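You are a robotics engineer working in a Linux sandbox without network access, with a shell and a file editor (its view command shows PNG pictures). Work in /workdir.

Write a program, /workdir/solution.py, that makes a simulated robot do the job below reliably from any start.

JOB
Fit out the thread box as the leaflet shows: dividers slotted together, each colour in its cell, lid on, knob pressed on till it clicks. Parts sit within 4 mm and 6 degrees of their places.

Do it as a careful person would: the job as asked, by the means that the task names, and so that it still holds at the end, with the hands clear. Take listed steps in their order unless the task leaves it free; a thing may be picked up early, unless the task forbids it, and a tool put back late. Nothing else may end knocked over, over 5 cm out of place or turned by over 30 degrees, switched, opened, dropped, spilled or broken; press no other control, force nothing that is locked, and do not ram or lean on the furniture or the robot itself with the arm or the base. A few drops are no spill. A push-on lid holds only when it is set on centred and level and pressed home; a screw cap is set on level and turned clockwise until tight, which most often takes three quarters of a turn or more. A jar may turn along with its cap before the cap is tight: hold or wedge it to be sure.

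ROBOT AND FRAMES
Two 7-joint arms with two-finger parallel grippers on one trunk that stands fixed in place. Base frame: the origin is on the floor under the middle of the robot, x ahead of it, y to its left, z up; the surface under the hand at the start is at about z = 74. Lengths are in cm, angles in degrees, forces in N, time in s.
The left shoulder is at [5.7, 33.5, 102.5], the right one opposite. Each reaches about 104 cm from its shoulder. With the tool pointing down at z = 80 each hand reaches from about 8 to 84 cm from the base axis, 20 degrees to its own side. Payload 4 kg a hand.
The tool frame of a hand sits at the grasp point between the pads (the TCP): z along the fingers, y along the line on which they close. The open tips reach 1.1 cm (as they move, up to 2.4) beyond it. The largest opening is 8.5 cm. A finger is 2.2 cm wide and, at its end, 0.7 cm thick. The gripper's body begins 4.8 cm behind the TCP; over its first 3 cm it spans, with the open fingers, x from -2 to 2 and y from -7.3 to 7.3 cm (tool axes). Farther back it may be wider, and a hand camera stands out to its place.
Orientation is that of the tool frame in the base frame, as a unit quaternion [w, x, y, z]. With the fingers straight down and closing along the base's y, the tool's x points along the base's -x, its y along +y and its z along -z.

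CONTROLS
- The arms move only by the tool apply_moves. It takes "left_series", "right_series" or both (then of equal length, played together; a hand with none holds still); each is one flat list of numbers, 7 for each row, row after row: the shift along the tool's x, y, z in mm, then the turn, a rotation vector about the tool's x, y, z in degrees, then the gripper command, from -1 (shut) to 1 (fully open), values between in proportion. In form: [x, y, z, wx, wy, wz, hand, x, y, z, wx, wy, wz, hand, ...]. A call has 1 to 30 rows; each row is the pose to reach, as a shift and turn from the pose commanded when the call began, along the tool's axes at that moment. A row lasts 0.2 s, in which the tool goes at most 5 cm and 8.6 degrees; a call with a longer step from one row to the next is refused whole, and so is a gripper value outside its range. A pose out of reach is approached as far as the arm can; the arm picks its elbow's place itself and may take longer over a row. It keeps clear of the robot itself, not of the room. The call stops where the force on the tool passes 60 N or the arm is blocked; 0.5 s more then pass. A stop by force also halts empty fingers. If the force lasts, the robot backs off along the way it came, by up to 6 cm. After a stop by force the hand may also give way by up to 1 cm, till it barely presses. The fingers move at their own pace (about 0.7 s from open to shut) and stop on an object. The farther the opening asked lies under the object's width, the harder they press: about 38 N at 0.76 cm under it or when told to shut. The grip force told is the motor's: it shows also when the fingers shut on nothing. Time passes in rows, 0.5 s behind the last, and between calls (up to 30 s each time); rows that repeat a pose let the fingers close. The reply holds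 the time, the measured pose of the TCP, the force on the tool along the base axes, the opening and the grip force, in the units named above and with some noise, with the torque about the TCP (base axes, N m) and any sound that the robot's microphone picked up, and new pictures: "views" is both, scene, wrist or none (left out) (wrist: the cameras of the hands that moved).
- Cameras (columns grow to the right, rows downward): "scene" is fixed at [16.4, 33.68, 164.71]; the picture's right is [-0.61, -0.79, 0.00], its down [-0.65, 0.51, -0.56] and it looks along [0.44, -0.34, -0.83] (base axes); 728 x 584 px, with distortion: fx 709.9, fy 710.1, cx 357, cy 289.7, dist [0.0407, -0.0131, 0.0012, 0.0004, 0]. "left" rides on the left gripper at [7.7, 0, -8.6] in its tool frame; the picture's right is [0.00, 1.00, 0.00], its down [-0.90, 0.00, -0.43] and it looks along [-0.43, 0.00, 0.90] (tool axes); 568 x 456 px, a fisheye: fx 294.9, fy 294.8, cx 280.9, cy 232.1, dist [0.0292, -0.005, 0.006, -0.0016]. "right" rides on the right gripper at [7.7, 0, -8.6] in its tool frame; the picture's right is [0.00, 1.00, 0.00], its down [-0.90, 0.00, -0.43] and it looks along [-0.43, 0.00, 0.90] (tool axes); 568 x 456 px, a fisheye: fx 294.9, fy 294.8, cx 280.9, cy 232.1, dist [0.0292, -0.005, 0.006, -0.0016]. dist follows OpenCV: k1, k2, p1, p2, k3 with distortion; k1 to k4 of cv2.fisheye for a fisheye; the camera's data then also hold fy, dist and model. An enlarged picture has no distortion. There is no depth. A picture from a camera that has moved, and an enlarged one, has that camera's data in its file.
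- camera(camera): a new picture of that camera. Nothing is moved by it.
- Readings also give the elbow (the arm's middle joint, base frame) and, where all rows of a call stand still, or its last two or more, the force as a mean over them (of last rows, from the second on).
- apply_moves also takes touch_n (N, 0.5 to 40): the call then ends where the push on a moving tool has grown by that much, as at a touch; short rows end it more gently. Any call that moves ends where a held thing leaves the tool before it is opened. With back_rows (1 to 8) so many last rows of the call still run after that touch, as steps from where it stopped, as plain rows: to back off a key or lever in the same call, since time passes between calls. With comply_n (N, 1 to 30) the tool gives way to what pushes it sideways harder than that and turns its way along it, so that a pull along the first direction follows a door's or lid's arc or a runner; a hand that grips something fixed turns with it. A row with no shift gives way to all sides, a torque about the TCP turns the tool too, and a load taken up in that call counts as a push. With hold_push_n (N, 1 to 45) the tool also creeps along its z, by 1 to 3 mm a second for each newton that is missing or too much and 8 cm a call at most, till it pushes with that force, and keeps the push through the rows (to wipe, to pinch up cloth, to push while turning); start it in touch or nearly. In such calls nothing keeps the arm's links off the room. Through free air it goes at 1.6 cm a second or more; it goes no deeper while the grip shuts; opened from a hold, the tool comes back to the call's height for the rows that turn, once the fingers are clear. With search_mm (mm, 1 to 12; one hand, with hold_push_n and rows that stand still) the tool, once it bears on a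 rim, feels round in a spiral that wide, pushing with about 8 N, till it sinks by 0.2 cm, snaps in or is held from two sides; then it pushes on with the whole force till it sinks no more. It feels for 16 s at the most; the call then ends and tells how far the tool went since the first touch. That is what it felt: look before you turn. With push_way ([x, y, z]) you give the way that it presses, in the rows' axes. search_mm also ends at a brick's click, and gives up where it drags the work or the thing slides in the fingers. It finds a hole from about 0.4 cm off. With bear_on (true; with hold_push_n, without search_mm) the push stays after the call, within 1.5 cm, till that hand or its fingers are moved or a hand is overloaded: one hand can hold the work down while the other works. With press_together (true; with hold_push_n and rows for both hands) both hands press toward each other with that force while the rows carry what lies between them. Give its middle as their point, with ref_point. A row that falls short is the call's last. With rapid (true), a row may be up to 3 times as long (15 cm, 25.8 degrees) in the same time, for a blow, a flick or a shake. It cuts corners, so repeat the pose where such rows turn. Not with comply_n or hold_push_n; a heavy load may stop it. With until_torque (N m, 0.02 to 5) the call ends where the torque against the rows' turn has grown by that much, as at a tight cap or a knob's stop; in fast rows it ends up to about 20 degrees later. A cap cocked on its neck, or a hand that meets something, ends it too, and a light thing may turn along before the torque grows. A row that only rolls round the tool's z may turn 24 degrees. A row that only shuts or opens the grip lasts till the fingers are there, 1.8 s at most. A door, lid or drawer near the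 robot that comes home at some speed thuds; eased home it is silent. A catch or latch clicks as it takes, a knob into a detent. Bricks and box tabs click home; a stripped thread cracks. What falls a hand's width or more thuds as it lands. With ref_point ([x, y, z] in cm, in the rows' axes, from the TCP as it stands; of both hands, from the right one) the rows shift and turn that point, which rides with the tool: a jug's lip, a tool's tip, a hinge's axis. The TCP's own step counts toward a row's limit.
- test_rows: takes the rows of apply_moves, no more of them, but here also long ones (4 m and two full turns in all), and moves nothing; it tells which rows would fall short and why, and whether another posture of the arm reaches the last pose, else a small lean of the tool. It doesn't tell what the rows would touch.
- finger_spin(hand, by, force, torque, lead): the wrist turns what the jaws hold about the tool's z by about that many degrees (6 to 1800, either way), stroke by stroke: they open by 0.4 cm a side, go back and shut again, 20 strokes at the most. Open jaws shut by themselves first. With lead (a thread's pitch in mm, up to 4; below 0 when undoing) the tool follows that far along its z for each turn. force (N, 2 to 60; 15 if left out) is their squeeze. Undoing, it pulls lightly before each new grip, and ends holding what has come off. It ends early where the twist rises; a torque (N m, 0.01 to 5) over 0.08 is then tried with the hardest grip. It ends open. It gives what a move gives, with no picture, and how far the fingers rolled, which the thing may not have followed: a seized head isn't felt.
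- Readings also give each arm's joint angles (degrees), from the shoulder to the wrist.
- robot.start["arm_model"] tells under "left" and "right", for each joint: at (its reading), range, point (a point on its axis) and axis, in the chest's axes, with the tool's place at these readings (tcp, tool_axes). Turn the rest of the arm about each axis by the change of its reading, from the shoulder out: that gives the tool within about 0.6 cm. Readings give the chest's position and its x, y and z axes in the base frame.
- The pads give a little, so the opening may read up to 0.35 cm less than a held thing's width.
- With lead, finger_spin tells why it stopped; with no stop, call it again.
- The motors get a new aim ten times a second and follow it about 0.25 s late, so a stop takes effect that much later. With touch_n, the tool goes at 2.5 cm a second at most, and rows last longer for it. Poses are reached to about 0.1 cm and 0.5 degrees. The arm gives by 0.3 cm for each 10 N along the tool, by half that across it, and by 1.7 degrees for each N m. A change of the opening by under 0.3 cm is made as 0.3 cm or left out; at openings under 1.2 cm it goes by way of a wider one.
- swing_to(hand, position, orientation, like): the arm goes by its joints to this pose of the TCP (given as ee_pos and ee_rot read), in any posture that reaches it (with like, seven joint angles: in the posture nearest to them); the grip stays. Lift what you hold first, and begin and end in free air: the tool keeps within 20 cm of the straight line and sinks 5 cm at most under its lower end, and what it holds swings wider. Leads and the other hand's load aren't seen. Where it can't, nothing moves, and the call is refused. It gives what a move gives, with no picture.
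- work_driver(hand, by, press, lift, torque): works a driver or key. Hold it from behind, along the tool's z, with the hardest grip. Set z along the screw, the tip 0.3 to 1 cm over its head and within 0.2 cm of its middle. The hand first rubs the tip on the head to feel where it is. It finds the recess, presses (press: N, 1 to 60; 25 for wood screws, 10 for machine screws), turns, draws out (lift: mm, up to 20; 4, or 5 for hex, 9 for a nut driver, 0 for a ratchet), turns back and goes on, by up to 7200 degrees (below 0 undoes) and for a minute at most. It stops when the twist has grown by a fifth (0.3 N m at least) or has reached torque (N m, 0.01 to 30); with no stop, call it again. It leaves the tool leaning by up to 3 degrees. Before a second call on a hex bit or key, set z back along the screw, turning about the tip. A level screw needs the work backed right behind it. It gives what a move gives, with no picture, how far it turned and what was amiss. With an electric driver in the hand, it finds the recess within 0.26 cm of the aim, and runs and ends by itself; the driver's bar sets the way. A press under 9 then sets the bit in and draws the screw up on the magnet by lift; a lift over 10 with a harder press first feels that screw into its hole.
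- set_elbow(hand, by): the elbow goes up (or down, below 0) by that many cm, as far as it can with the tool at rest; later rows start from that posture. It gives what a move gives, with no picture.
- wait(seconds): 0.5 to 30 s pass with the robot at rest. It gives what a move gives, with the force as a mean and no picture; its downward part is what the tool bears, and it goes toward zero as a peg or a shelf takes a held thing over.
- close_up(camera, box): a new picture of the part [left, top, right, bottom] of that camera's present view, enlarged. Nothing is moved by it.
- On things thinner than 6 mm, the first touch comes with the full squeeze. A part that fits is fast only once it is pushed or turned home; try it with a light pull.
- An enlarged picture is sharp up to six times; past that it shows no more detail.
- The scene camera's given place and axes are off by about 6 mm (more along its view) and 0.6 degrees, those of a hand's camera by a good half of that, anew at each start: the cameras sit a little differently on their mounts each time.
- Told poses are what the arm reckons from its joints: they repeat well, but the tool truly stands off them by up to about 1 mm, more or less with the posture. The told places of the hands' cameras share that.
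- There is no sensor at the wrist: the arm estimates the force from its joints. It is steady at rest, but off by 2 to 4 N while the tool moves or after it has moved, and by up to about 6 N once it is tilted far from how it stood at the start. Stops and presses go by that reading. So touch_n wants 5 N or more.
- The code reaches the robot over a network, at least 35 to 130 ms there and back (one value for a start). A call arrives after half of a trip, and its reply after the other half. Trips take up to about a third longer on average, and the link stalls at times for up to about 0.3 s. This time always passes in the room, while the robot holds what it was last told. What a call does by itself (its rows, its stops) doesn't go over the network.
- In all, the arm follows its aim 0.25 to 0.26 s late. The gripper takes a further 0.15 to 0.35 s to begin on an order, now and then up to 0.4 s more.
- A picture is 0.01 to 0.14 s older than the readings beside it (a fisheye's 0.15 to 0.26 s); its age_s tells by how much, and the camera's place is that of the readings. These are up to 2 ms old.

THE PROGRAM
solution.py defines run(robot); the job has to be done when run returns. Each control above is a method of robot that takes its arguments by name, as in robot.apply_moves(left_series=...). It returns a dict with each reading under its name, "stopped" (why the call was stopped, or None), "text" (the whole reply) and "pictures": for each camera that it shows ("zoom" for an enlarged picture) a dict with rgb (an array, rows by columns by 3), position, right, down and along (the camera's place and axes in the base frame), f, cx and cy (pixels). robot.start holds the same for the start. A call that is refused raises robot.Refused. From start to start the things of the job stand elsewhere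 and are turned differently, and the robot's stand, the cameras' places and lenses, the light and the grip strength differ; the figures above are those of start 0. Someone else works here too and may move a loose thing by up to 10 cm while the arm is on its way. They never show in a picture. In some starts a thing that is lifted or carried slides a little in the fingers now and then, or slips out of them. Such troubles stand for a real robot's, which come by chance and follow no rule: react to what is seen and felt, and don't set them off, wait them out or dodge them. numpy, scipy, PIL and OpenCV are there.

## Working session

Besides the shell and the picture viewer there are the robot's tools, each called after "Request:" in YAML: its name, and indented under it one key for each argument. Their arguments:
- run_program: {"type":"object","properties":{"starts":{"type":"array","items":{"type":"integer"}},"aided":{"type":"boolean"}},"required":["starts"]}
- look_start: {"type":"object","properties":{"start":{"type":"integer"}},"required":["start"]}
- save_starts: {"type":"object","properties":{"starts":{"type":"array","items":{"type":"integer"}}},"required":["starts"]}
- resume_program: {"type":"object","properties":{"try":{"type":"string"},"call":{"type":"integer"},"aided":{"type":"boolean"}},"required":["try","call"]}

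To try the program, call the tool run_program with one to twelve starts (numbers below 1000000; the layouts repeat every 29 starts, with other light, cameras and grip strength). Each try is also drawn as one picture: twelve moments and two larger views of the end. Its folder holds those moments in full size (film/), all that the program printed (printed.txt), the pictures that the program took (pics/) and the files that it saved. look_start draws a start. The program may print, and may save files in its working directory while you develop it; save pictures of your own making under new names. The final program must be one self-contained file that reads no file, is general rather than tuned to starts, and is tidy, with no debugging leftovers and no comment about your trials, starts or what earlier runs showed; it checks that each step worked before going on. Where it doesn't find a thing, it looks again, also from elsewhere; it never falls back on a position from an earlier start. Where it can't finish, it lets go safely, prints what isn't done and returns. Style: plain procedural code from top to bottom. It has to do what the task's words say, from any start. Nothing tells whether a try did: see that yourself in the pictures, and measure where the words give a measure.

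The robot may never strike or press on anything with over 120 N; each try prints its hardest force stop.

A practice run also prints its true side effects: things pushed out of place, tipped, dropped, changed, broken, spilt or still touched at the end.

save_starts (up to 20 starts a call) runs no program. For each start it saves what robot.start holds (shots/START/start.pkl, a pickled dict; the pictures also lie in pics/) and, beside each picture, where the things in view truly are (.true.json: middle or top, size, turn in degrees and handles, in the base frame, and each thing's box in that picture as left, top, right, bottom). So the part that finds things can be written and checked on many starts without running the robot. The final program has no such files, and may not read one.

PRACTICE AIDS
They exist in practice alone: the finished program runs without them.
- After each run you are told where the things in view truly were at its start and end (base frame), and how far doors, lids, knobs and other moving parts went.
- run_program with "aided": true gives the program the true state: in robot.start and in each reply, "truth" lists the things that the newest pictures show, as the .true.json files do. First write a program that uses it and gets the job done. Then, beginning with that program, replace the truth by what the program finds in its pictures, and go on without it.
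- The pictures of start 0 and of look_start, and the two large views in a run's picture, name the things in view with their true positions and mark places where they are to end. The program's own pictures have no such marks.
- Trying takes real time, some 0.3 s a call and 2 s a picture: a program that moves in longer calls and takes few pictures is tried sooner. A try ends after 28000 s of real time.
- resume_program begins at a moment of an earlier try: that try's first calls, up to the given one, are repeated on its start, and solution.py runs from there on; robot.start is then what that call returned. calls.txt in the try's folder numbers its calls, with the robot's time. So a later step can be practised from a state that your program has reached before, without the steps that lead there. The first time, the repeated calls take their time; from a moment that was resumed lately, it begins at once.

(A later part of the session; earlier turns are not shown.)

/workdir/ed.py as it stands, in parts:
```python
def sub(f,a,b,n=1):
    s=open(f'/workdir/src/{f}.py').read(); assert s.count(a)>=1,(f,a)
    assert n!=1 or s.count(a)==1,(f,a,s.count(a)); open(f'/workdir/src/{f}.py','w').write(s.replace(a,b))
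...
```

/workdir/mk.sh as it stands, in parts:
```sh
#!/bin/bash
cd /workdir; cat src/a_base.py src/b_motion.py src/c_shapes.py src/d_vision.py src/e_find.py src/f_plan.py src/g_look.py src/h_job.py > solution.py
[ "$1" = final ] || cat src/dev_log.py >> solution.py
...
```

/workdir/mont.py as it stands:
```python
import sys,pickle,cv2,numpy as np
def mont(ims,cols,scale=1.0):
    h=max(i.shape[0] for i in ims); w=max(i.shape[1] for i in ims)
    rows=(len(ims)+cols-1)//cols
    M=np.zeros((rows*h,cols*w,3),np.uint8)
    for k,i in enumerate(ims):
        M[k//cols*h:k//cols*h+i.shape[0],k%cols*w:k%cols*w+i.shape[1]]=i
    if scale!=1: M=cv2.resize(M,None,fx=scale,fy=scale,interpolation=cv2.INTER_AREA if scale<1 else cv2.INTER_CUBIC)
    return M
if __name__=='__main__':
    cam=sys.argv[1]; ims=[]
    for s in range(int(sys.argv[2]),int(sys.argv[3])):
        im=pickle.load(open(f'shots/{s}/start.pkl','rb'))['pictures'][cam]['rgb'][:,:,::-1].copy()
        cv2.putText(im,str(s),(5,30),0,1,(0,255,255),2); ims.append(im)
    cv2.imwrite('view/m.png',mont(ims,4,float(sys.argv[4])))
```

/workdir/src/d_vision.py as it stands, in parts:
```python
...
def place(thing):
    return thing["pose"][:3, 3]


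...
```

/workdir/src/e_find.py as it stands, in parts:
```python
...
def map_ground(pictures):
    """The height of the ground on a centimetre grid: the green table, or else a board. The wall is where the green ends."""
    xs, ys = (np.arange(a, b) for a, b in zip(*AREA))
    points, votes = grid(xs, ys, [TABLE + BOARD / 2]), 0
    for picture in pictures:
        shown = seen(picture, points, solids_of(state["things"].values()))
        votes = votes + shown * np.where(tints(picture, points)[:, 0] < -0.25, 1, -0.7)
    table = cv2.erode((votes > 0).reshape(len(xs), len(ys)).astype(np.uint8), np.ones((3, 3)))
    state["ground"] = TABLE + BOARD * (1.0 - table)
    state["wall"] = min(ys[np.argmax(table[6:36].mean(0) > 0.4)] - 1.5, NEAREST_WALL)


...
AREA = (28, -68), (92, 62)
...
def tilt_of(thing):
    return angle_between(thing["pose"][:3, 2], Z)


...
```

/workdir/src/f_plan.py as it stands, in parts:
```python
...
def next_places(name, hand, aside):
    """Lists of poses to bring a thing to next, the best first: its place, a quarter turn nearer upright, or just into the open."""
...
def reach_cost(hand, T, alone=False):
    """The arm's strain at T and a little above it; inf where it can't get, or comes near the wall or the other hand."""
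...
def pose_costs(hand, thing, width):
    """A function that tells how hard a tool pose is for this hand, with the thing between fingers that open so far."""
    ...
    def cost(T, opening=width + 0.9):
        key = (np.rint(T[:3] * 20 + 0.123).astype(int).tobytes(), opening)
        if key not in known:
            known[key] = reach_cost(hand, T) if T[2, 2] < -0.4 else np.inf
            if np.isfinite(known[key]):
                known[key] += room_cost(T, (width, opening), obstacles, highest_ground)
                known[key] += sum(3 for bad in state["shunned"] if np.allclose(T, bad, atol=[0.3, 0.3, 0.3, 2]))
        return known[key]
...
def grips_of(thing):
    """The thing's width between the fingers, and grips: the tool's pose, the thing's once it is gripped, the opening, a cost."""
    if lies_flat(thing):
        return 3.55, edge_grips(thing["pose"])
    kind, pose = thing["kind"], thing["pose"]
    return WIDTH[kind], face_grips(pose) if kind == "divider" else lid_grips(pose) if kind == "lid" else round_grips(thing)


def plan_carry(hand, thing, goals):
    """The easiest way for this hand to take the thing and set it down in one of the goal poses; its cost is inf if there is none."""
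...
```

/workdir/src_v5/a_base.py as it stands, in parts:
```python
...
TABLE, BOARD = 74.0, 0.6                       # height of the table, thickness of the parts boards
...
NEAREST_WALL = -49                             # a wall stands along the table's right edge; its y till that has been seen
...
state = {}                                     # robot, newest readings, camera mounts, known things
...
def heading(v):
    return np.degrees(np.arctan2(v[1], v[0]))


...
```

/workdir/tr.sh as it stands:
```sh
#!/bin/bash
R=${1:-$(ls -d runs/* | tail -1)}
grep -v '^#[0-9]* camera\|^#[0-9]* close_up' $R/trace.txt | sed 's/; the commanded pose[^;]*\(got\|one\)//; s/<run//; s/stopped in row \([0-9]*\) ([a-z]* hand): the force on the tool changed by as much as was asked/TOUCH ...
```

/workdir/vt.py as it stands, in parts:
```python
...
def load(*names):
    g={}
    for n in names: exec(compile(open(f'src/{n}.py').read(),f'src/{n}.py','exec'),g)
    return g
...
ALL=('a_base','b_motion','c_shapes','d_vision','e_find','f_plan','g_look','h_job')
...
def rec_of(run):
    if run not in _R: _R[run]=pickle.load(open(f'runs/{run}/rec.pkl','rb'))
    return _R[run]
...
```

```bash
cd /workdir; cat src/h_job.py src/dev_log.py
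```

```text
# ---------------------------------------------------------------- the job

IN_HAND = np.array([0.4, 0.05, 0.4, 1, 8, 1])            # play of a held thing, along the tool's axes
TOUCH = {"divider": 14, "reel": 8, "lid": 10, "knob": 7}     # force at which a thing counts as set down
MOST_SETBACKS = 8
THREADING = [(0.08, 4.9, 6), (0.08, 3.4, 6), (0.45, 3.4, 6), (0.45, 2.9, 0), (0.35, 2.5, 0)]   # along, up and tilt


def lower(hand, goal, touch):
    """Go down to the pose goal till something is touched; how far above it the hand has stopped."""
    move(hand, goal, step=0.45, touch_n=touch)
    expect_free(None)
    return tool(hand)[2, 3] - goal[2, 3]


def make_plan(name, aside=False):
    """How to carry the thing on, or just aside; None if neither hand can."""
    thing = state["things"][name]
    hand = near_hand(place(thing))
    for hand in (hand, OTHER[hand]):
        watch_box(OTHER[hand])
        plans = []
        for goals in next_places(name, hand, aside):
            plans.append(plan_carry(hand, thing, goals))
            if plans[-1]["cost"] < 6:
                break
        plan = min(plans, key=lambda plan: plan["cost"])
        if np.isfinite(plan["cost"]):
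            return dict(plan, name=name, final=ready(thing) and not aside, by_edges=lies_flat(thing))
    return None


def plan_to_make_room(name):
    """How to carry aside a loose thing that is in the way of this one."""
    things = state["things"]
    outline = carry(things[name]["pose"], SHAPES[kind_of(name)]["edges"][:, :3])
    loose = [other for other in not_done() if other in things and other not in (name, "lid") and not lies_flat(things[other])]
    for distance, other in sorted((distance_to(solids_of([things[other]]), outline).min(), other) for other in loose):
        plan = distance < 5 and make_plan(other, aside=True)
        if plan:
            return plan
    forget(name)
    raise Setback(f"no hand can get at the {name}")


def grip_pose(plan, above=0.0):
    return shifted(plan["thing"]["pose"] @ plan["grip"], above * upward(plan["thing"]))


def close_in(plan):
    """Bring the open hand over the thing, looking at it twice on the way; at a divider on edge, from one side."""
    hand, name, thing = plan["hand"], plan["name"], plan["thing"]
    on_edge, normal = name in DIVIDERS and not plan["by_edges"], thing["pose"][:3, 1]
    aside = on_edge * normal * np.sign(normal @ (state["shoulder"][hand] - place(thing) if stands(thing) else Z))
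    travel(hand, shifted(grip_pose(plan), 9 * aside))
    found = refit(name, [photo(hand)])
    if found and on_edge:
        travel(hand, shifted(grip_pose(plan), 4.5 * aside))
    elif found:
        found = lower(hand, grip_pose(plan, 2.4), 8) < 0.4
    if not (found and refit(name, [photo(hand)])):
        raise Setback(f"the {name} is no longer where it was")
    if on_edge:
        travel(hand, shifted(grip_pose(plan, 2.2), -2.2 * Z))


def take(name):
    if name == "knob" or not stands(state["things"][name]):
        inspect(name)
    plan = make_plan(name) or plan_to_make_room(name)
    hand, name, by_edges = plan["hand"], plan["name"], plan["by_edges"]
    rise(hand)
    set_opening(hand, plan["opening"])
    close_in(plan)
    sink = 0.3 * (by_edges or name == "lid")
    if lower(hand, grip_pose(plan, 2.2), 8) > 0.4 or lower(hand, grip_pose(plan, -sink), 8) > sink + 0.25:
        state["shunned"].append(grip_pose(plan))
        raise Setback(f"the fingers met something at the {name}")
    set_opening(hand, plan["width"] - 0.25 if by_edges else 0)      # card is held only lightly by its edges
    if not holds(hand, plan["width"]):
        set_opening(hand, plan["opening"])
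        raise Setback(f"the fingers missed the {name}")
    state["load"] = dict(plan, origin=plan["thing"]["pose"])
    rise(hand)


def both_views(hand, base):
    """Pictures by the working hand and by the watching one, whose camera is matched to the other's on the base."""
    target = (place(state["things"][base]) + tool(hand)[:3, 3]) / 2
    pictures = [photo(hand), photo(OTHER[hand], target)]
    expect_free(None)
    if not refit(base, pictures, free=[OTHER[hand]]):
        raise Setback(f"the {base} is no longer where it was")
    return pictures


def refit_hold(pictures):
    """See how the load sits between the fingers now."""
    load = state["load"]
    thing, T = load["thing"], tool(load["hand"])
    others = [other for other in state["things"].values() if other is not thing]
    trial = best_fit(dict(thing, play=IN_HAND, axes=T[:3, :3]), pictures, others, (0.7, 0.4, 0.2, 0, 0))
    if evidence(trial, pictures, others) > 0.6 * CLEAR[thing["kind"]]:
        thing["pose"], load["hold"] = trial["pose"], inverse(T) @ trial["pose"]


def end_pose(choose):
    """The tool pose that puts the load where it is to go: chosen anew, or turned as little as need be."""
    load = state["load"]
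    hand, thing = load["hand"], load["thing"]
    goals = places_of(load["name"]) if load["final"] else load["goals"]
    cost, goal = best_goal(pose_costs(hand, thing, load["width"]), load["hold"], goals, tool(hand)) if choose else (np.inf, None)
    if np.isinf(cost):
        least = min(np.linalg.norm(goal[:3, 3] - place(thing)) for goal in goals)
        goal = nearest_pose([goal for goal in goals if np.linalg.norm(goal[:3, 3] - place(thing)) < least + 1], thing["pose"])
    return goal @ inverse(load["hold"])


def hand_over():
    """Pass a divider that is held by its edges to the other hand, which takes it by its faces."""
    load = state["load"]
    holder, taker, thing = load["hand"], OTHER[load["hand"]], load["thing"]
    travel(taker, parking(taker))
    set_opening(taker, 3)
    travel(holder, end_pose(True))
    grips = [(cost + reach_cost(taker, T, alone=True), T) for T, _, _, cost in face_grips(thing["pose"]) if cost == 0]
    hold = inverse(min(grips, key=lambda option: option[0])[1]) @ thing["pose"]
    travel(taker, shifted(thing["pose"] @ inverse(hold) @ frame(-10 * Z), 6 * tool(holder)[:3, 2]))
    refit_hold([photo(holder), photo(taker)])
    grip = thing["pose"] @ inverse(hold)
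    expect_free(move(taker, grip @ frame(-4 * Z), step=2) or move(taker, grip, step=0.45, touch_n=8))
    set_opening(taker, 0)
    if not holds(taker, WIDTH["divider"]):
        set_opening(taker, 3)
        move(taker, grip @ frame(-10 * Z), step=2)
        raise Setback(f"the {taker} hand missed the {load['name']}")
    load.update(hand=taker, hold=hold, width=WIDTH["divider"], by_edges=False, goals=spare_places(thing, [180 * (tilt_of(thing) > 90)]))
    load.update(origin=load["goals"][0], final=any(posture(taker, goal @ inverse(hold))[1] < 5 for goal in places_of(load["name"])))
    set_opening(holder, 5.5)
    expect_free(move(holder, tool(holder) @ frame(-12 * Z), step=2))


def thread_in(hand, end):
    """Put a divider in one end first: that end finds its guide and the wall, and then the other end has room."""
    goal = end @ state["load"]["hold"]
    levels = [frame(goal[:3, 3], turn(Z * (heading(goal[:3, 0]) + half))) for half in (0, 180)]
    ways = [[level @ frame((along, 0, up), turn(Y * tilt)) @ inverse(level) @ end for along, up, tilt in THREADING] for level in levels]
    way = min(ways, key=lambda way: posture(hand, way[0])[1])
    if lower(hand, way[0], 8) > 0.4:
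        return False
    poses = [frame(a[:3, 3] + share * (b - a)[:3, 3], turn(share * turn_vector(b[:3, :3] @ a[:3, :3].T)) @ a[:3, :3])
             for a, b in zip(way, way[1:]) for share in np.arange(1, 7) / 6]
    if send(hand, poses, touch_n=TOUCH["divider"]):
        return False
    return lower(hand, shifted(way[-1], -(THREADING[-1][1] + 0.1) * Z), TOUCH["divider"]) < 1.6


def set_down(hand, end):
    """Lower the load till it stands; False if it is held up on the way."""
    load = state["load"]
    if load["final"] and load["name"] in DIVIDERS:
        return thread_in(hand, end)
    entry = shifted(end, Z * (ENTRY if load["final"] and load["name"] != "knob" else 1.5))
    return lower(hand, entry, 8) < 0.4 and lower(hand, shifted(end, -0.15 * Z), TOUCH[load["thing"]["kind"]]) < 0.5


def press_home(hand, name):
    """Press a divider down with the shut fingertips, and feel by their height that it is seated."""
    move(hand, shifted(tool(hand), 3.2 * Z), step=1)
    set_opening(hand, 0)
    top = place(state["things"]["box"])[2] + 5.6
    tips = carry(tool(hand), grid((-1.1, 1.1), [0], [tip_reach(0)]))
    seated = shifted(tool(hand), (top - tips[:, 2].min()) * Z)
    for depth in (0.4, 0.9):
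        if lower(hand, shifted(seated, -depth * Z), 38) < depth + 0.15:
            return
    raise Setback(f"the {name} does not go right down")


def put():
    """Set the load down, aiming by both cameras, and check where it has ended."""
    load = state["load"]
    hand, name, thing = load["hand"], load["name"], load["thing"]
    watch_box(OTHER[hand])
    state["heard"] = ""
    for attempt in range(5):
        travel(hand, end_pose(True))
        refit_hold(both_views(hand, base_name()) if load["final"] else [photo(hand), photo(OTHER[hand], place(thing))])
        end = end_pose(False)
        near = np.allclose(end[:3, :3], tool(hand)[:3, :3], atol=0.2) and np.allclose(end[:2, 3], tool(hand)[:2, 3], atol=2.5)
        if near and set_down(hand, end):
            break
        state["shunned"] += [end] * (attempt > 1)
    else:
        raise Setback(f"the {name} does not go down into its place")
    state["load"] = None
    set_opening(hand, gap(hand) + (3 if name == "lid" else 1.1))
    if load["final"] and name in DIVIDERS:
        press_home(hand, name)
    rise(hand)
    if not load["final"]:
        found = refit(name, [photo(hand), photo(OTHER[hand], place(thing))], LOOSE)
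    elif name == "lid":
        found = both_views(hand, "lid")
    else:
        found = confirm(name, both_views(hand, base_name()))
    if not found:
        raise Setback(f"the {name} is not where it was set down")


def check_contents():
    """Look into the full box from two sides before it is shut."""
    middle = place(state["things"]["box"]) + 6 * Z
    pictures = look_from([middle + (-7, 7, 22), middle + (-7, -5, 22)], middle)
    if not (pictures and refit("box", pictures)):
        raise Setback("the box is no longer where it was")
    recheck(THREAD, pictures)
    state["contents_checked"] = THREAD.keys() <= set(state["done"])


def press_knob():
    """Press on the knob with the shut fingers till it clicks."""
    top, options = carry(state["things"]["knob"]["pose"], 1.03 * Z), []
    for hand, yaw, pitch in itertools.product(SIDE, SPINS, range(-25, 26, 5)):
        R = aim(yaw, pitch)
        T = grip_at(top + R @ (0.9 * np.sign(pitch), 0, 0), R, 0)
        options.append((reach_cost(hand, T) + (pitch / 10) ** 2 + 0.2 * np.linalg.norm((T - tool(hand))[:3, 0]), hand, T))
    _, hand, T = min(options, key=lambda option: option[0])
    watch_box(OTHER[hand])
    rise(hand)
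    set_opening(hand, 0)
    travel(hand, T)
    lower(hand, shifted(T, -0.3 * Z), 6)
    for force in (27, 34):
        if "snap" not in state["heard"]:
            send(hand, [tool(hand)] * 10, hold_push_n=force, push_way=(-T[2, :3]).tolist())
    move(hand, shifted(tool(hand), 5 * Z), step=1)
    open_wide(hand)
    if not (confirm("knob", both_views(hand, "lid")) and in_place("knob") and "snap" in state["heard"]):
        raise Setback("the knob has not clicked on")


def not_done():
    return [name for name in ORDER if name not in state["done"]]


def next_step():
    """Do the next thing that the leaflet asks for."""
    name = not_done()[0]
    if state["load"] and state["load"]["by_edges"]:
        hand_over()
    elif state["load"]:
        put()
    elif not state["front_known"]:
        find_front()
    elif name not in state["things"]:
        raise Setback(f"the {name} is not to be seen")
    elif in_place(name):
        if name == "knob":
            press_knob()
        state["done"].append(name)
    elif name == "lid" and not state["contents_checked"]:
        check_contents()
    else:
        take(name)


def put_back():
    """Set a load that can't be placed down again where it came from."""
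    if state["load"]:
        state["load"].update(final=False, goals=[state["load"]["origin"]])
        put()


def let_go():
    """Lower a load that is still held till it touches, and open the fingers."""
    if state["load"]:
        hand = state["load"]["hand"]
        move(hand, shifted(tool(hand), (TABLE - heights(state["load"]["thing"]).min()) * Z), step=0.45, touch_n=7)
        state["load"] = None
        set_opening(hand, gap(hand) + 1.1)


def work(look_anew=True):
    """Go through the leaflet's steps; after a setback, look at everything anew."""
    setbacks = 0
    for _ in range(150):
        if setbacks > MOST_SETBACKS or not not_done():
            return
        try:
            if look_anew:
                take_stock(VIEW_SHIFTS[setbacks % len(VIEW_SHIFTS)])
            look_anew = False
            next_step()
        except (Setback, state["robot"].Refused) as setback:
            print(f"Setback: {setback}.")
            setbacks, look_anew = setbacks + 1, True


def finish():
    for step in (put_back, let_go, park):
        with contextlib.suppress(Setback, state["robot"].Refused):
            step()
    print("Not done: " + ", ".join(not_done()) + "." if not_done() else "The thread box is fitted out.")


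def run(robot):
    start_state(robot)
    for hand in SIDE:
        swing(hand, parking(hand), posture(hand, parking(hand))[0])
    work()
    finish()

import sys as _sys, pickle as _pickle, time as _time, traceback as _tb
np.set_printoptions(precision=2,suppress=True,linewidth=250)
_log=open('trace.txt','w'); _call=call; _n=[0]; _truth={}; _rec=[]
def note(*a): print(*a,file=_log,flush=True)
def call(name,**kw):
    r=_call(name,**kw); _n[0]+=1
    if name in('camera','close_up'):
        if r.get('truth') is not None: _truth[kw['camera']]=(_n[0],r['truth'])
        return r
    hand=kw.get('hand') or ('left' if 'left_series' in kw else 'right' if 'right_series' in kw else state.get('_h','left')); state['_h']=hand
    T=tool(hand); f=_sys._getframe(1); st=[]
    while f and len(st)<6:
        if f.f_code.co_name not in('send','move','w','<module>','run','next_step','_run_code','_run_module_as_main'): st.append(f.f_code.co_name)
        f=f.f_back
    o={k:v for k,v in kw.items() if k not in('left_series','right_series','position','orientation','like','hand','push_way')}
    note(f"#{_n[0]} t{r['time_s']:.0f} {'<'.join(st[:2])} {hand[0]} n{len(kw.get(hand+'_series',[]))//7} {o or ''} p{r[hand+'_ee_pos']} y{heading(np.cross(Z,T[:3,1])):.0f}p{np.degrees(np.arcsin(T[2,0])):.0f}r{np.degrees(np.arcsin(T[2,1])):.0f} F{r[hand+'_ft_force']} g{gap(hand)}/{r[hand+'_grasp_force']:.0f} q{[round(v) for v in r[hand+'_joint angles']]} e{r[hand+'_elbow'][1]:.0f}"+(f" d{10*(T[:3,3]-state['_goal'][:3,3]).round(2)}{turn_vector(T[:3,:3]@state['_goal'][:3,:3].T).round(1)}" if name=='apply_moves' else ''), r['stopped'] or '', ' '.join(l for l in r['text'].split('\n') if l and not l.startswith(('time_s','left','right','chest','stopped'))))
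    return r
_send=send
_cfg=eval(open('/workdir/inject.txt').read()); _drop={}
def send(hand,poses,**o):
    state['_goal']=poses[-1]; L=state['load']
    if L and L['hand']==hand and L['name'] in _drop and not o:
        k=_drop[L['name']]; _drop[L['name']]-=len(poses)
        if k<len(poses):
            del _drop[L['name']]; poses=(poses+[poses[-1]]*4)[:min(k+4,30)]; S=inverse(tool(hand)); rows=[]
            for i,T in enumerate(poses):
                s=S@T; rows+=[*(10*s[:3,3]),*turn_vector(s[:3,:3]),(gap(hand)+.9)/4.25-1 if i>=k else state['opening'][hand]/4.25-1]
            note('INJECT',L['name']); call('apply_moves',**{hand+'_series':[float(v) for v in rows]}); return _send(hand,[tool(hand)]*4)
    return _send(hand,poses,**o)
_nd=not_done
def not_done(): return _nd() if any(n in _cfg.get('only',ORDER) for n in _nd()) else []
MOST_SETBACKS=_cfg.get('setbacks',MOST_SETBACKS)
def _cmp(name,t):
    k=t['kind']; c=carry(t['pose'],(0,0,{'box':2.8,'lid':3.6}.get(k,0)))
    s=f"{name} {c} y{heading(t['pose'][:3,0]):.1f} t{tilt_of(t):.1f}"
    C=[(n,v) for n,tr in _truth.values() for v in tr if (name+' reel'==v['name'] if k=='reel' else k in v['name'] and not(k=='lid' and 'knob' in v['name']))]
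    if C:
        C=[x for x in C if x[0]>=_n[0]-1] or C
        n,v=min(C,key=lambda x:np.linalg.norm(c-x[1]['centre'])+(1e-3*(_n[0]-x[0])))
        s+=f" | err{c-v['centre']} y{v['yaw']} t{v['tilt']}"+(' OLD' if n<_n[0]-1 else '')
    return s
_photo=photo
def photo(hand,target=None,span=15):
    p=_photo(hand,target,span); p['n']=_n[0]; key=hand if p['bend'] is not None else 'zoom'
    _rec.append(dict(n=_n[0],hand=hand,reply={k:v for k,v in state['reply'].items() if k not in('pictures','text')},data={k:v for k,v in state['reply']['pictures'][key].items() if k!='rgb'},
       state=_pickle.dumps({k:v for k,v in state.items() if k not in('robot','reply','ground')})))
    return p
_refit=refit
def refit(name,pictures,play=None,free=()):
    t=state['things'][name]; b=t['pose']; ok=_refit(name,pictures,play,free)
    if len(pictures)<5 or not ok: note('   refit',[p['n'] for p in pictures][:3],'OK' if ok else 'FAILED',f"ev{evidence(t,pictures,state['things'].values()):.2f} moved{np.linalg.norm(t['pose'][:3,3]-b[:3,3]):.2f}",_cmp(name,t))
    return ok
_rh=refit_hold
def refit_hold(pictures):
    L=state['load']; b=L['hold']; pre=_cmp(L['name'],L['thing']); e0=evidence(L['thing'],pictures,state['things'].values()); r=_rh(pictures)
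    note('   hold',[p['n'] for p in pictures],f"ev{e0:.2f}>{evidence(L['thing'],pictures,state['things'].values()):.2f} d{L['hold'][:3,3]-b[:3,3]}{turn_vector(L['hold'][:3,:3]@b[:3,:3].T)} before",pre.split('|')[-1],'after',_cmp(L['name'],L['thing']))
    return r
_cf=confirm
def confirm(name,pictures):
    ok=_cf(name,pictures); t=state['things'][name]
    note('   confirm',ok,in_place(name),f"ev{evidence(t,pictures,state['things'].values()):.2f}",_cmp(name,t)); return ok
_ts=take_stock
def take_stock(*a):
    _ts(*a); note('STOCK',[n for n in NAMES if n not in state['things']],'missing; wall',state['wall'])
    for n,t in state['things'].items(): (_n[0]<60 or not stands(t)) and note('    ',_cmp(n,t),f"ev{t['evidence']:.2f}")
_mp=make_plan
def make_plan(name,aside=False):
    p=_mp(name,aside); note(f"PLAN {name} {p['hand']} cost {p['cost']:.1f} final {p['final']} from",_cmp(name,p['thing'])) if p else note('PLAN none',name); return p
_in=inspect
def inspect(name):
    n0=_n[0]
    try: _in(name)
    finally: t=state['things'].get(name); note(f'INSPECT {n0}',*([_cmp(name,t),f"ev{t['evidence']:.2f}"] if t else [name,'none']))
_lm=label_marks
def label_marks(*a):
    r=_lm(*a); note('   label',np.array(r)); return r
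_S=Setback.__init__
def _si(self,*a): _S(self,*a); note('SETBACK',*a)
Setback.__init__=_si
_ns=next_step; _steps={}
def next_step():
    _steps[_n[0]]=_pickle.dumps({k:v for k,v in state.items() if k not in('robot','reply')}); note('STEP at',_n[0]); _ns()
_run=run
def run(robot):
    t0=_time.time(); rng=np.random.default_rng(int(abs(sum(robot.start['left_ee_pos']))*1000)+_cfg.get('seed',0))
    _drop.update({n:int(rng.integers(*_cfg['rows'])) for n in _cfg.get('drop',[]) if rng.random()<_cfg.get('p',1)})
    try:
        if robot.start['time_s']>1:
            n,s=_pickle.load(open('/workdir/resume.pkl','rb')); _n[0]=n; state.update(_pickle.loads(s),robot=robot,reply=robot.start); work(False); finish()
        else: _run(robot)
    except Exception: note(_tb.format_exc()); print(_tb.format_exc()[-600:])
    note('END',round(_time.time()-t0),'s',round(_time.process_time()),'cpu'); _pickle.dump(dict(rec=_rec,steps=_steps,ground=state.get('ground')),open('rec.pkl','wb'))
```

```bash
cd /workdir; cat vt.py w9.py; cat sim.py; ./tr.sh runs/023_start172 | grep -n -i 'knob\|SETBACK\|STEP' | tail -50 | cut -c1-220
```

```text
# offline helpers for vision tests
import sys,pickle,glob,time,cv2,numpy as np
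from mont import mont
def load(*names):
    g={}
    for n in names: exec(compile(open(f'src/{n}.py').read(),f'src/{n}.py','exec'),g)
    return g
def pics_of(g,L):
    P=[]
    for l in L:
        h=l['hand']; x,y,z,w=g['Rotation'].from_matrix(l['tool'][:3,:3]).as_quat()
        g['state']['reply']={h+'_ee_rot':(w,x,y,z),h+'_ee_pos':l['tool'][:3,3],h+'_finger_gap':l['gap']}; o=g['OTHER'][h]; g['state']['reply'].update({o+'_ee_rot':(0,1,0,0),o+'_ee_pos':(34,31*g['SIDE'][o],106),o+'_finger_gap':8.5})
        P.append(g['picture_from'](l['pic'],h))
    return P
def survey_log(s):
    return pickle.load(open(sorted(glob.glob(f'runs/*_start{s}/log.pkl'))[-1],'rb'))
def truth_of(L):
    T={}
    for l in L:
        for t in l['truth'] or []: T[t['name']+(str(round(t['centre'][0])) if 'div' in t['name'] else '')]=t
    return T
def overlay(g,p,things,others=(),sc=2,gam=.7):
    im=(255*(p['rgb'][:,:,::-1]/255)**gam).astype(np.uint8); im=cv2.resize(im,None,fx=sc,fy=sc,interpolation=cv2.INTER_CUBIC)
    for t in things:
        E=g['seen_edges'](p,t,[*things,*others])
        for u in g['project'](p,E[:,:3]): cv2.circle(im,tuple(np.round(((u+.5)*sc-.5)*16).astype(int).tolist()),10,(0,0,255),-1,cv2.LINE_AA,4)
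    return im
def crop(g,p,things,c,half=4.5,size=260,others=(),draw=True):
    u=g['project'](p,np.array([c],float))[0]; r=half*p['focal'][0]/np.linalg.norm(g['eye_of'](p)-c); s=size/2/r
    M=np.array([[s,0,size/2-s*u[0]],[0,s,size/2-s*u[1]]])
    im=cv2.warpAffine((255*(p['rgb'][:,:,::-1]/255)**.7).astype(np.uint8),M,(size,size),flags=cv2.INTER_CUBIC)
    for t in things if draw else []:
        E=g['seen_edges'](p,t,[*things,*others])
        for v in g['project'](p,E[:,:3]): cv2.circle(im,tuple(np.round((M@[*v,1])*16).astype(int).tolist()),10,(0,0,255),-1,cv2.LINE_AA,4)
    return im
ALL=('a_base','b_motion','c_shapes','d_vision','e_find','f_plan','g_look','h_job')
_R={}
def rec_of(run):
    if run not in _R: _R[run]=pickle.load(open(f'runs/{run}/rec.pkl','rb'))
    return _R[run]
def at(g,run,*ns):
    """restore the state at the first of these pictures and return them"""
    R=rec_of(run); P=[]; files=sorted(glob.glob(f'runs/{run}/pics/*.png')); files=[f for f in files if not f.split('/')[-1].startswith('000')]
    for n in ns[::-1]:
        i,r=next((i,r) for i,r in enumerate(R['rec']) if r['n']==n)
        g['state'].update(pickle.loads(r['state']),reply=r['reply'],ground=R['ground'])
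        assert r['hand'] in files[i] or 'zoom' in files[i],(files[i],r['hand'])
        p=g['picture_from'](dict(r['data'],rgb=cv2.imread(files[i])[:,:,::-1].copy()),r['hand']); p['truth']=r['reply'].get('truth'); p['n']=n; P.insert(0,p)
    return P
def true_thing(g,P,name,near):
    k=g['kind_of'](name); off={'box':2.8,'lid':3.6}.get(k,0)
    C=[v for p in P for v in p['truth'] or [] if (name+' reel'==v['name'] if k=='reel' else k in v['name'] and not(k=='lid' and 'knob' in v['name']))]
    v=min(C,key=lambda v:np.linalg.norm(near-v['centre']))
    return dict(kind=k,pose=g['frame'](np.array(v['centre'])-[0,0,off],g['turn']((0,0,v['yaw']))@g['turn']((v['tilt'],0,0))))
from vt import *
g=load(*ALL); globals().update(g); np.set_printoptions(precision=2,suppress=True,linewidth=200)
class Rb: start=pickle.load(open('shots/3/start.pkl','rb'))
def restore(run,n):
    R=rec_of(run); r=[r for r in R['rec'] if r['n']>=n][0]; state.update(pickle.loads(r['state']),reply=r['reply'],ground=R['ground'],robot=Rb)
restore('021_start149',400); t=state['things']['second upper divider']; print(t['pose'])
for n,u in state['things'].items(): print(n,place(u),round(tilt_of(u)),end='; ')
restore('021_start160',160); t=state['things']['second lower divider']; print(t['pose'])
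for T,p,o,c in edge_grips(t['pose']):
    if c>1.5: continue
    P=carry(T,hand_points(4.4)); print(T[:3,3],round(reach_cost('left',T,True),1),{n:round(distance_to(solids_of([u]),P).min(),2) for n,u in state['things'].items() if distance_to(solids_of([u]),P).min()<1.2},(P[:,2]-ground_at(P)).min())
# kinematic dry run of the whole job on true layouts
from vt import *
import json,traceback
g=load(*ALL); globals().update(g)
np.set_printoptions(precision=1,suppress=True,linewidth=200)
WALL={0:-65,1:-70,2:-55,3:-50,5:-60,7:-65,11:-55,16:-55,19:-65,20:-55,27:-60}
def layout(s):
    T={}
    for q in (s,s+29):
      for f in glob.glob(f'shots/{q}/pics/*.true.json'):
        for t in json.load(open(f))['things']: T[t['name']+(str(round(t['centre'][0]/2)) if 'div' in t['name'] else '')]=t
    th={}; D=sorted([t for t in T.values() if 'div' in t['name']],key=lambda t:t['centre'][0]); D=[D[0]]+[b for a,b in zip(D,D[1:]) if b['centre'][0]-a['centre'][0]>1]
    for n,t in zip(DIVIDERS,D): th[n]=dict(kind='divider',pose=frame(t['centre'],tipped(t['yaw'],t['tilt'])))
    for t in T.values():
        n=t['name']; c=np.array(t['centre'])
        if n=='thread box': th['box']=dict(kind='box',pose=frame(c-2.8*Z,tipped(t['yaw'],0)))
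        elif n=='window lid': th['lid']=dict(kind='lid',pose=frame(c-3.6*Z,tipped(t['yaw'],0)))
        elif n=='lid knob': th['knob']=dict(kind='knob',pose=frame(c,tipped(t['yaw']-90,t['tilt'])))
    for t in T.values():
        n=t['name']; c=np.array(t['centre'])
        if 'reel' in n:
            yaw=t['yaw']+90
            if 20<t['tilt']<70: yaw=heading(place(th['box'])-c)
            th[n.split()[0]]=dict(kind='reel',pose=frame(c+.05*Z*(t['tilt']>80),tipped(yaw if t['tilt']>10 else 0,t['tilt'])))
    gr=np.full(np.subtract(AREA[1],AREA[0]),TABLE+.6); gr[:19,:]=TABLE
    by=int(place(th['box'])[1]-AREA[0][1]); gr[:,by-13:by+13]=TABLE; gr[:,:by-46]=TABLE
    for n,t in th.items():
        t['play']=RESTING
        if t['kind'] in('reel','knob'):
            i,j=np.rint(place(t)[:2]-AREA[0]).astype(int); low=heights(t).min()<74.3
            gr[max(i-3,0):i+4,max(j-3,0):j+4]=TABLE+(0 if low else .6)
    lo=min(place(t)[1]-9*(n=='lid') for n,t in th.items())
    return th,gr,WALL.get(s,min(-50,5*np.floor((lo-11)/5)))
class Robot:
    class Refused(Exception): pass
    def __init__(s,n,wall):
        s.start=pickle.load(open(f'shots/{n}/start.pkl','rb')); s.q={h:np.array(s.start[h+'_joint angles']) for h in SIDE}; s.gap={h:8.5 for h in SIDE}
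        s.rows=s.calls=s.swings=s.big=0; s.wall=wall; s.room=99; s.ev=[]; s.qmax=np.zeros(7); s.dev=0
    def reply(s):
        r=dict(text='heard: snap',stopped=None); s.calls+=1
        for h in SIDE:
            T,P,_=arm_at(h,s.q[h]); x,y,z,w=Rotation.from_matrix(T[:3,:3]).as_quat()
            r.update({h+'_ee_pos':T[:3,3],h+'_ee_rot':(w,x,y,z),h+'_finger_gap':s.gap[h],h+'_joint angles':s.q[h].copy(),h+'_elbow':P[3]})
        return r
    def ik(s,h,q,G,shares=(.33,.5,1,1)):
        for k in shares:
            T,P,A=arm_at(h,q); J=np.hstack([np.cross(A,T[:3,3]-P)/100,A]); e=np.r_[(G-T)[:3,3]/100,np.radians(turn_vector(G[:3,:3]@T[:3,:3].T))]
            q=q+k*np.degrees(J@np.linalg.solve(J.T@J+1e-5*np.eye(6),e))
        return q,P
    def apply_moves(s,left_series=None,right_series=None,**o):
        h='left' if left_series else 'right'; R=np.reshape(left_series or right_series,(-1,7)); T0=arm_at(h,s.q[h])[0]; prev=T0
        assert len(R)<=30
        for r in R:
            G=nudged(T0,np.r_[r[:3]/10,r[3:6]])
            if np.linalg.norm((G-prev)[:3,3])>5 or np.linalg.norm(turn_vector(G[:3,:3]@prev[:3,:3].T))>8.6: raise s.Refused('row too long')
            prev=G; s.q[h],P=s.ik(h,s.q[h],G); s.rows+=1; s.room=min(s.room,P[3][1]-s.wall); s.qmax=np.maximum(s.qmax,abs(s.q[h]))
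            if (abs(s.q[h])>[175,126,175,145,175,117,175]).any(): s.ev.append(f'LIMIT {h} {s.q[h]}'); break
        o=(R[-1,6]+1)*4.25; s.gap[h]=o if o>.01 else g['_w']; return s.reply()
    def swing_to(s,hand,position,orientation,like):
        w,x,y,z=orientation; G=frame(position,Rotation.from_quat([x,y,z,w]).as_matrix()); q0=s.q[hand]; T0=arm_at(hand,q0)[0]
        s.q[hand]=s.ik(hand,np.array(like),G,(1,1,1,1))[0]
        if np.linalg.norm((T0-G)[:3,3])<.1:
            s.swings+=1; d=np.linalg.norm((arm_at(hand,(q0+s.q[hand])/2)[0]-G)[:3,3]); s.dev=max(s.dev,d)
            if d>1.5: s.ev.append(f'dev{d:.1f} {q0.round()}>{s.q[hand].round()}')
        elif s.calls>2: s.big+=1; s.ev.append(f'BIG {hand} {T0[:3,3]}{q0.round()}>{G[:3,3]}{s.q[hand].round()}')
        return s.reply()
def desc(T): return f"y{heading(np.cross(Z,T[:3,1])):.0f}p{np.degrees(np.arcsin(T[2,0])):.0f}"
for n in map(int,sys.argv[1:]):
    th,gr,wall=layout(n); rb=Robot(n,wall); out=[]; t0=time.time()
    def first_look(p): state['things'].update(th); state.update(ground=gr,wall=max(wall+.5,-69.5))
    def take_stock(shift):
        survey(shift)
        if not state['things']: first_look(0)
    def confirm(name,p):
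        t=state['things'][name]; t['pose']=nearest_pose(places_of(name),t['pose']); return True
    def find_front():
        for o in (0,180):
            eye,label=carry(state['things']['box']['pose']@frame(R=turn(Z*o)),[(0,-25,24),(0,-9.5,1)])
            if eye[0]<82: look_from([eye],label)
        state['front_known']=True
    def search(names,*a,**k): state['things'][names[0]]=th[names[0]]
    mp=g.setdefault('_mp',g['make_plan'])
    def make_plan(name):
        p=mp(name); g['_w']=WIDTH[p['thing']['kind']]; t=p['thing']
        if p['cost']>5.5 or not p['final']:
            G=t['pose']@p['grip']; goal=best_goal(pose_costs(p['hand'],t),t,p['hold'],p['goals'],G)[1]
            out.append(f"{name[:8]}{'' if p['final'] else '^'}{p['hand'][0]} c{p['cost']:.1f} {desc(G)}>{desc(goal@inverse(p['hold']))}@{goal[0,3]:.0f},{goal[1,3]:.0f}")
        return p
    def refit(name,*a,**k):
        if not is_held(state['things'][name]): settle(state['things'][name])
        return True
    g.update(photo=lambda *a:dict(),refit=refit,confirm=confirm,take_stock=take_stock,find_front=find_front,search=search,refit_hold=lambda p:0,make_plan=make_plan,_w=0,MOST_SETBACKS=2,print=lambda s:out.append(s) if 'fitted' not in s else 0)
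    try: run(rb)
    except Exception: out.append(traceback.format_exc()[-500:])
    print(n,f'{time.time()-t0:.0f}s w{wall:.0f} room{rb.room:.1f} rows{rb.rows} sw{rb.swings} dev{rb.dev:.1f} q{rb.qmax.astype(int)}','; '.join(out),'|',' '.join(rb.ev[:3]),flush=True)
740:     knob [ 54.72 -46.99  75.08] y180.0 t180.0 | err[ 0.02  0.01 -0.02] y-151.0 t180 ev0.42
741:STEP at 695
746:INSPECT 695 knob [ 54.7  -46.95  75.07] y180.0 t180.0 | err[ 0.    0.05 -0.03] y-151.0 t180 ev0.41
748:PLAN none knob
749:SETBACK no hand can get at the knob
773:     knob [ 54.75 -47.    75.07] y180.0 t180.0 | err[ 0.05  0.   -0.03] y-151.0 t180 ev0.42
774:STEP at 740
780:INSPECT 740 knob [ 54.71 -46.97  75.07] y180.0 t180.0 | err[ 0.01  0.03 -0.03] y-151.0 t180 ev0.39
782:PLAN none knob
783:SETBACK no hand can get at the knob
810:     knob [ 54.71 -46.98  75.09] y-180.0 t180.0 | err[ 0.01  0.02 -0.01] y-151.0 t180 ev0.40
811:STEP at 790
817:INSPECT 790 knob [ 54.71 -46.96  75.06] y180.0 t180.0 | err[ 0.01  0.04 -0.04] y-151.0 t180 ev0.42
819:PLAN none knob
820:SETBACK no hand can get at the knob
844:     knob [ 54.73 -46.98  75.07] y-180.0 t180.0 | err[ 0.03  0.02 -0.03] y-151.0 t180 ev0.42
845:STEP at 836
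850:INSPECT 836 knob [ 54.71 -46.95  75.06] y180.0 t180.0 | err[ 0.01  0.05 -0.04] y-151.0 t180 ev0.44
852:PLAN none knob
853:SETBACK no hand can get at the knob
877:     knob [ 54.72 -46.99  75.07] y180.0 t180.0 | err[ 0.02  0.01 -0.03] y-151.0 t180 ev0.42
878:STEP at 881
884:INSPECT 881 knob [ 54.7  -46.94  75.07] y-180.0 t180.0 | err[-0.    0.06 -0.03] y-151.0 t180 ev0.41
886:PLAN none knob
887:SETBACK no hand can get at the knob
914:     knob [ 54.7  -46.99  75.09] y-180.0 t180.0 | err[ 0.    0.01 -0.01] y-151.0 t180 ev0.40
915:STEP at 931
921:INSPECT 931 knob [ 54.71 -46.96  75.06] y180.0 t180.0 | err[ 0.01  0.04 -0.04] y-151.0 t180 ev0.42
923:PLAN none knob
924:SETBACK no hand can get at the knob
948:     knob [ 54.72 -46.99  75.08] y-180.0 t180.0 | err[ 0.02  0.01 -0.02] y-151.0 t180 ev0.41
949:STEP at 977
954:INSPECT 977 knob [ 54.71 -46.94  75.07] y-180.0 t180.0 | err[ 0.01  0.06 -0.03] y-151.0 t180 ev0.40
956:PLAN none knob
957:SETBACK no hand can get at the knob
981:     knob [ 54.75 -47.    75.07] y-180.0 t180.0 | err[ 0.05  0.   -0.03] y-151.0 t180 ev0.42
982:STEP at 1022
988:INSPECT 1022 knob [ 54.72 -46.95  75.06] y180.0 t180.0 | err[ 0.02  0.05 -0.04] y-151.0 t180 ev0.42
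990:PLAN none knob
991:SETBACK no hand can get at the knob
1018:     knob [ 54.72 -46.99  75.09] y-180.0 t180.0 | err[ 0.02  0.01 -0.01] y-151.0 t180 ev0.41
1019:STEP at 1072
1025:INSPECT 1072 knob [ 54.72 -46.98  75.07] y-180.0 t180.0 | err[ 0.02  0.02 -0.03] y-151.0 t180 ev0.39
1027:PLAN none knob
1028:SETBACK no hand can get at the knob
1052:     knob [ 54.73 -46.98  75.08] y-180.0 t180.0 | err[ 0.03  0.02 -0.02] y-151.0 t180 ev0.42
1053:STEP at 1118
1058:INSPECT 1118 knob [ 54.71 -46.97  75.06] y180.0 t180.0 | err[ 0.01  0.03 -0.04] y-151.0 t180 ev0.42
1060:PLAN none knob
1061:SETBACK no hand can get at the knob
```

```bash
cd /workdir; export OMP_NUM_THREADS=1; cat > w14.py <<'E'
from vt import *
g=load(*ALL); globals().update(g); np.set_printoptions(precision=2,suppress=True,linewidth=200)
class Rb: start=pickle.load(open('shots/27/start.pkl','rb'))
def restore(run,n):
    R=rec_of(run); r=[r for r in R['rec'] if r['n']>=n][0]; state.update(pickle.loads(r['state']),reply=r['reply'],ground=R['ground'],robot=Rb)
if __name__=='__main__':
    restore('023_start172',696); t=state['things']['knob']; print(t['pose'],state['wall'])
    for n,u in state['things'].items(): print(n,place(u),round(tilt_of(u)),end='; ')
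    print()
    i,j=np.rint(place(t)[:2]-AREA[0]).astype(int); print((state['ground'][i-20:i+8,j-14:j+25]>TABLE).astype(int))
    hand='right'; width,grips=grips_of(t); cost=pose_costs(hand,t,width)
    G=[(e+cost(T,o),T,p,o,reach_cost(hand,T)) for T,p,o,e in grips]; print(len(G),sum(np.isfinite(x[0]) for x in G),sum(np.isfinite(x[4]) for x in G))
    for c,T,p,o,r in sorted(G,key=lambda x:x[0])[:10]: print(round(c,1),T[:3,3],heading(T[:3,0]),np.degrees(np.arcsin(T[2,0])),r)
    for goals in next_places('knob',hand,False):
        print(len(goals),{tuple(q[:3,3].round(1)) for q in goals}); print(plan_carry(hand,t,goals)['cost'])
E
python3 w14.py
```

```text
[[ -1.     0.     0.    54.72]
 [  0.     1.    -0.   -46.99]
 [ -0.    -0.    -1.    75.08]
 [  0.     0.     0.     1.  ]] -59.5
box [61.89  1.02 73.96] 0; lid [61.76  1.02 76.06] 0; orange [62.   -4.47 78.86] 0; yellow [56.62 -4.55 78.87] 0; blue [62.01  1.   78.86] 0; purple [56.49  0.87 78.87] 0; white [61.73  6.5  78.87] 0; black [56.25  6.24 78.87] 0; first lower divider [62.07 -1.67 77.76] 0; second lower divider [61.81  3.61 77.76] 0; first upper divider [59.34  0.98 77.77] 180; second upper divider [64.53  0.96 77.76] 180; red [67.4  -4.16 78.86] 0; green [67.28  1.14 78.86] 0; pink [67.3   6.68 78.86] 0; knob [ 54.72 -46.99  75.08] 180; 
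[[1 1 1 ... 0 0 0]
 [1 1 1 ... 0 0 0]
 [1 1 1 ... 0 0 0]
 ...
 [1 1 1 ... 1 1 1]
 [1 1 1 ... 1 1 1]
 [1 1 1 ... 1 1 1]]
1728 0 901
inf [ 55.81 -46.99  76.14] 0.0 -45.00000000000001 inf
inf [ 56.02 -46.99  75.93] 0.0 -45.00000000000001 inf
inf [ 56.23 -46.99  75.71] 0.0 -45.00000000000001 inf
inf [ 55.95 -46.99  76.28] 0.0 -45.00000000000001 inf
inf [ 56.16 -46.99  76.07] 0.0 -45.00000000000001 inf
inf [ 56.37 -46.99  75.85] 0.0 -45.00000000000001 inf
inf [ 56.02 -46.99  76.65] 0.0 -45.00000000000001 inf
inf [ 56.23 -46.99  76.44] 0.0 -45.00000000000001 inf
inf [ 56.45 -46.99  76.23] 0.0 -45.00000000000001 inf
inf [ 55.38 -46.99  76.37] 0.0 -29.999999999999996 0.05488008030840774
72 {(np.float64(42.0), np.float64(-16.0), np.float64(75.4)), (np.float64(42.0), np.float64(-26.0), np.float64(75.4)), (np.float64(42.0), np.float64(-36.0), np.float64(75.4))}
inf
36 {(np.float64(42.0), np.float64(-36.0), np.float64(75.0)), (np.float64(42.0), np.float64(-16.0), np.float64(75.0)), (np.float64(42.0), np.float64(-26.0), np.float64(75.0))}
inf
```

```bash
cd /workdir; export OMP_NUM_THREADS=1; cat > w15.py <<'E'
from w14 import *
restore('023_start172',696); G=state['ground']
for r in range(G.shape[0]-1,-1,-2): print(AREA[0][0]+r,''.join('#' if v>TABLE else '.' for v in G[r,::-1]))
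E
python3 w15.py; ls runs/023_start172/ runs/023_start172/film | head -30; ls shots/27/pics
```

```text
91 ##......................................############################################....................................##########
89 ##....................................################################################..................................##########
87 ##....................................################################################..................................##########
85 ##.....................................##############################################...................................##########
83 ##.....................................##############################################...................................##########
81 ##.....................................#############################################....................................##########
79 ##................##############################..........................###############################...............##########
77 ##................##############################..........................###############################...............##########
75 ##................##############################..........................###############################...............##########
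73 ##................##############################..........................###############################...............##########
71 ##................##############################..#####################...###############################...............##########
69 ##................##############################..#####################...###############################...............##########
67 ##................##############################..#####################...###############################...............##########
65 ##................##############################..#####################...###############################...............##########
63 ##................##############################..#####################...###############################...............##########
61 ##................###############################.#####################...###############################...............##########
59 ##................###############################.#####################...###############################...............##########
57 ##................###############################.#####################...###############################..###..........##########
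55 ##................##############################..#####################...###############################.#####.........##########
53 ##................##############################..#####################...###############################.#####.........##########
51 ##................##############################..#####################...###############################...............##########
49 ##................##############################..........................###############################...............##########
47 ##................##############################..........................###############################...............##########
45 ##..........................#####...................................................................#####...............##########
43 ##..........................#####...................................................................####................##########
41 ##..........................####....................................................................####................##########
39 ##..........................####....................................................................####................##########
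37 ###.....................................................................................................................##########
35 ###.....................................................................................................................##########
33 ###.....................................................................................................................##########
31 ###.....................................................................................................................##########
29 ###.....................................................................................................................##########
runs/023_start172/:
calls.txt
film
film.png
pics
printed.txt
rec.pkl
solution.py
trace.txt

runs/023_start172/film:
00_0s.png
01_65s.png
02_158s.png
03_253s.png
04_400s.png
05_613s.png
06_960s.png
07_1187s.png
08_1464s.png
09_1805s.png
10_2234s.png
11_2647s.png
000_left.json
000_left.png
000_left.true.json
000_right.json
000_right.png
000_right.true.json
000_scene.json
000_scene.png
000_scene.true.json
```

```bash
cd /workdir; export OMP_NUM_THREADS=1; python3 - <<'E'
from ed import *
sub('src/e_find.py','''    table = cv2.erode((votes > 0).reshape(len(xs), len(ys)).astype(np.uint8), np.ones((3, 3)))
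    state["ground"] = TABLE + BOARD * (1.0 - table)
    state["wall"] = min(ys[np.argmax(table[6:36].mean(0) > 0.4)] - 1.5, NEAREST_WALL)
''','''    covered = (votes <= 0).reshape(len(xs), len(ys)).astype(np.uint8)
    boards = cv2.dilate(cv2.erode(covered, np.ones((7, 7))), np.ones((9, 9)))      # smaller patches are loose things
    state["ground"] = TABLE + BOARD * boards
    state["wall"] = min(ys[np.argmax(covered[6:36].mean(0) < 0.5)] - 0.5, NEAREST_WALL)
''')
E
cat ed.py; ./tr.sh runs/023_start169 | grep -n 'INJECT\|SETBACK\|INSPECT\|PLAN' | cut -c1-200 | head -30
```

```text
def sub(f,a,b,n=1):
    s=open(f'/workdir/src/{f}.py').read(); assert s.count(a)>=1,(f,a)
    assert n!=1 or s.count(a)==1,(f,a,s.count(a)); open(f'/workdir/src/{f}.py','w').write(s.replace(a,b))
def cut(f,a,b,new):
    s=open(f'/workdir/src/{f}.py').read(); i=s.index(a); j=s.index(b,i) if b else len(s); open(f'/workdir/src/{f}.py','w').write(s[:i]+new+s[j:])
43:PLAN first lower divider left cost 0.6 final True from first lower divider [64.96 28.31 76.41] y90.0 t0.0 | err[0.06 0.11 0.01] y-90.0 t0 OLD
73:PLAN second lower divider left cost 0.5 final True from second lower divider [68.76 28.33 76.42] y90.0 t0.0 | err[0.06 0.13 0.02] y-90.0 t0
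102:PLAN first upper divider left cost 0.9 final True from first upper divider [72.54 28.34 76.4 ] y-89.9 t180.0 | err[0.04 0.14 0.  ] y-90.0 t180
133:PLAN second upper divider left cost 0.9 final True from second upper divider [76.33 28.37 76.41] y-89.8 t180.0
146:INJECT second upper divider
149:SETBACK the second upper divider slipped out of the fingers
185:INSPECT 164 second upper divider [73.88 26.66 75.65] y90.2 t118.8 ev0.43
187:PLAN none second upper divider
188:SETBACK no hand can get at the second upper divider
223:INSPECT 217 second upper divider [73.91 26.65 75.71] y90.1 t120.1 ev0.43
225:PLAN none second upper divider
226:SETBACK no hand can get at the second upper divider
262:INSPECT 270 second upper divider [73.92 26.62 75.72] y90.0 t119.1 ev0.43
264:PLAN none second upper divider
265:SETBACK no hand can get at the second upper divider
299:INSPECT 323 second upper divider [73.9  26.7  75.66] y90.2 t118.7 ev0.43
301:PLAN none second upper divider
302:SETBACK no hand can get at the second upper divider
338:INSPECT 377 second upper divider [73.91 26.66 75.71] y90.2 t119.6 ev0.46
340:PLAN none second upper divider
341:SETBACK no hand can get at the second upper divider
377:INSPECT 430 second upper divider [73.89 26.63 75.77] y90.5 t119.4 ev0.44
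379:PLAN none second upper divider
380:SETBACK no hand can get at the second upper divider
414:INSPECT 483 second upper divider [73.89 26.72 75.73] y90.2 t119.5 ev0.47
416:PLAN none second upper divider
417:SETBACK no hand can get at the second upper divider
453:INSPECT 535 second upper divider [73.89 26.63 75.73] y90.1 t119.2 ev0.45
455:PLAN none second upper divider
456:SETBACK no hand can get at the second upper dividerTraceback (most recent call last):
  File "<stdin>", line 2, in <module>
  File "/workdir/ed.py", line 2, in sub
    s=open(f'/workdir/src/{f}.py').read(); assert s.count(a)>=1,(f,a)
      ~~~~^^^^^^^^^^^^^^^^^^^^^^^^
FileNotFoundError: [Errno 2] No such file or directory: '/workdir/src/src/e_find.py.py'
```

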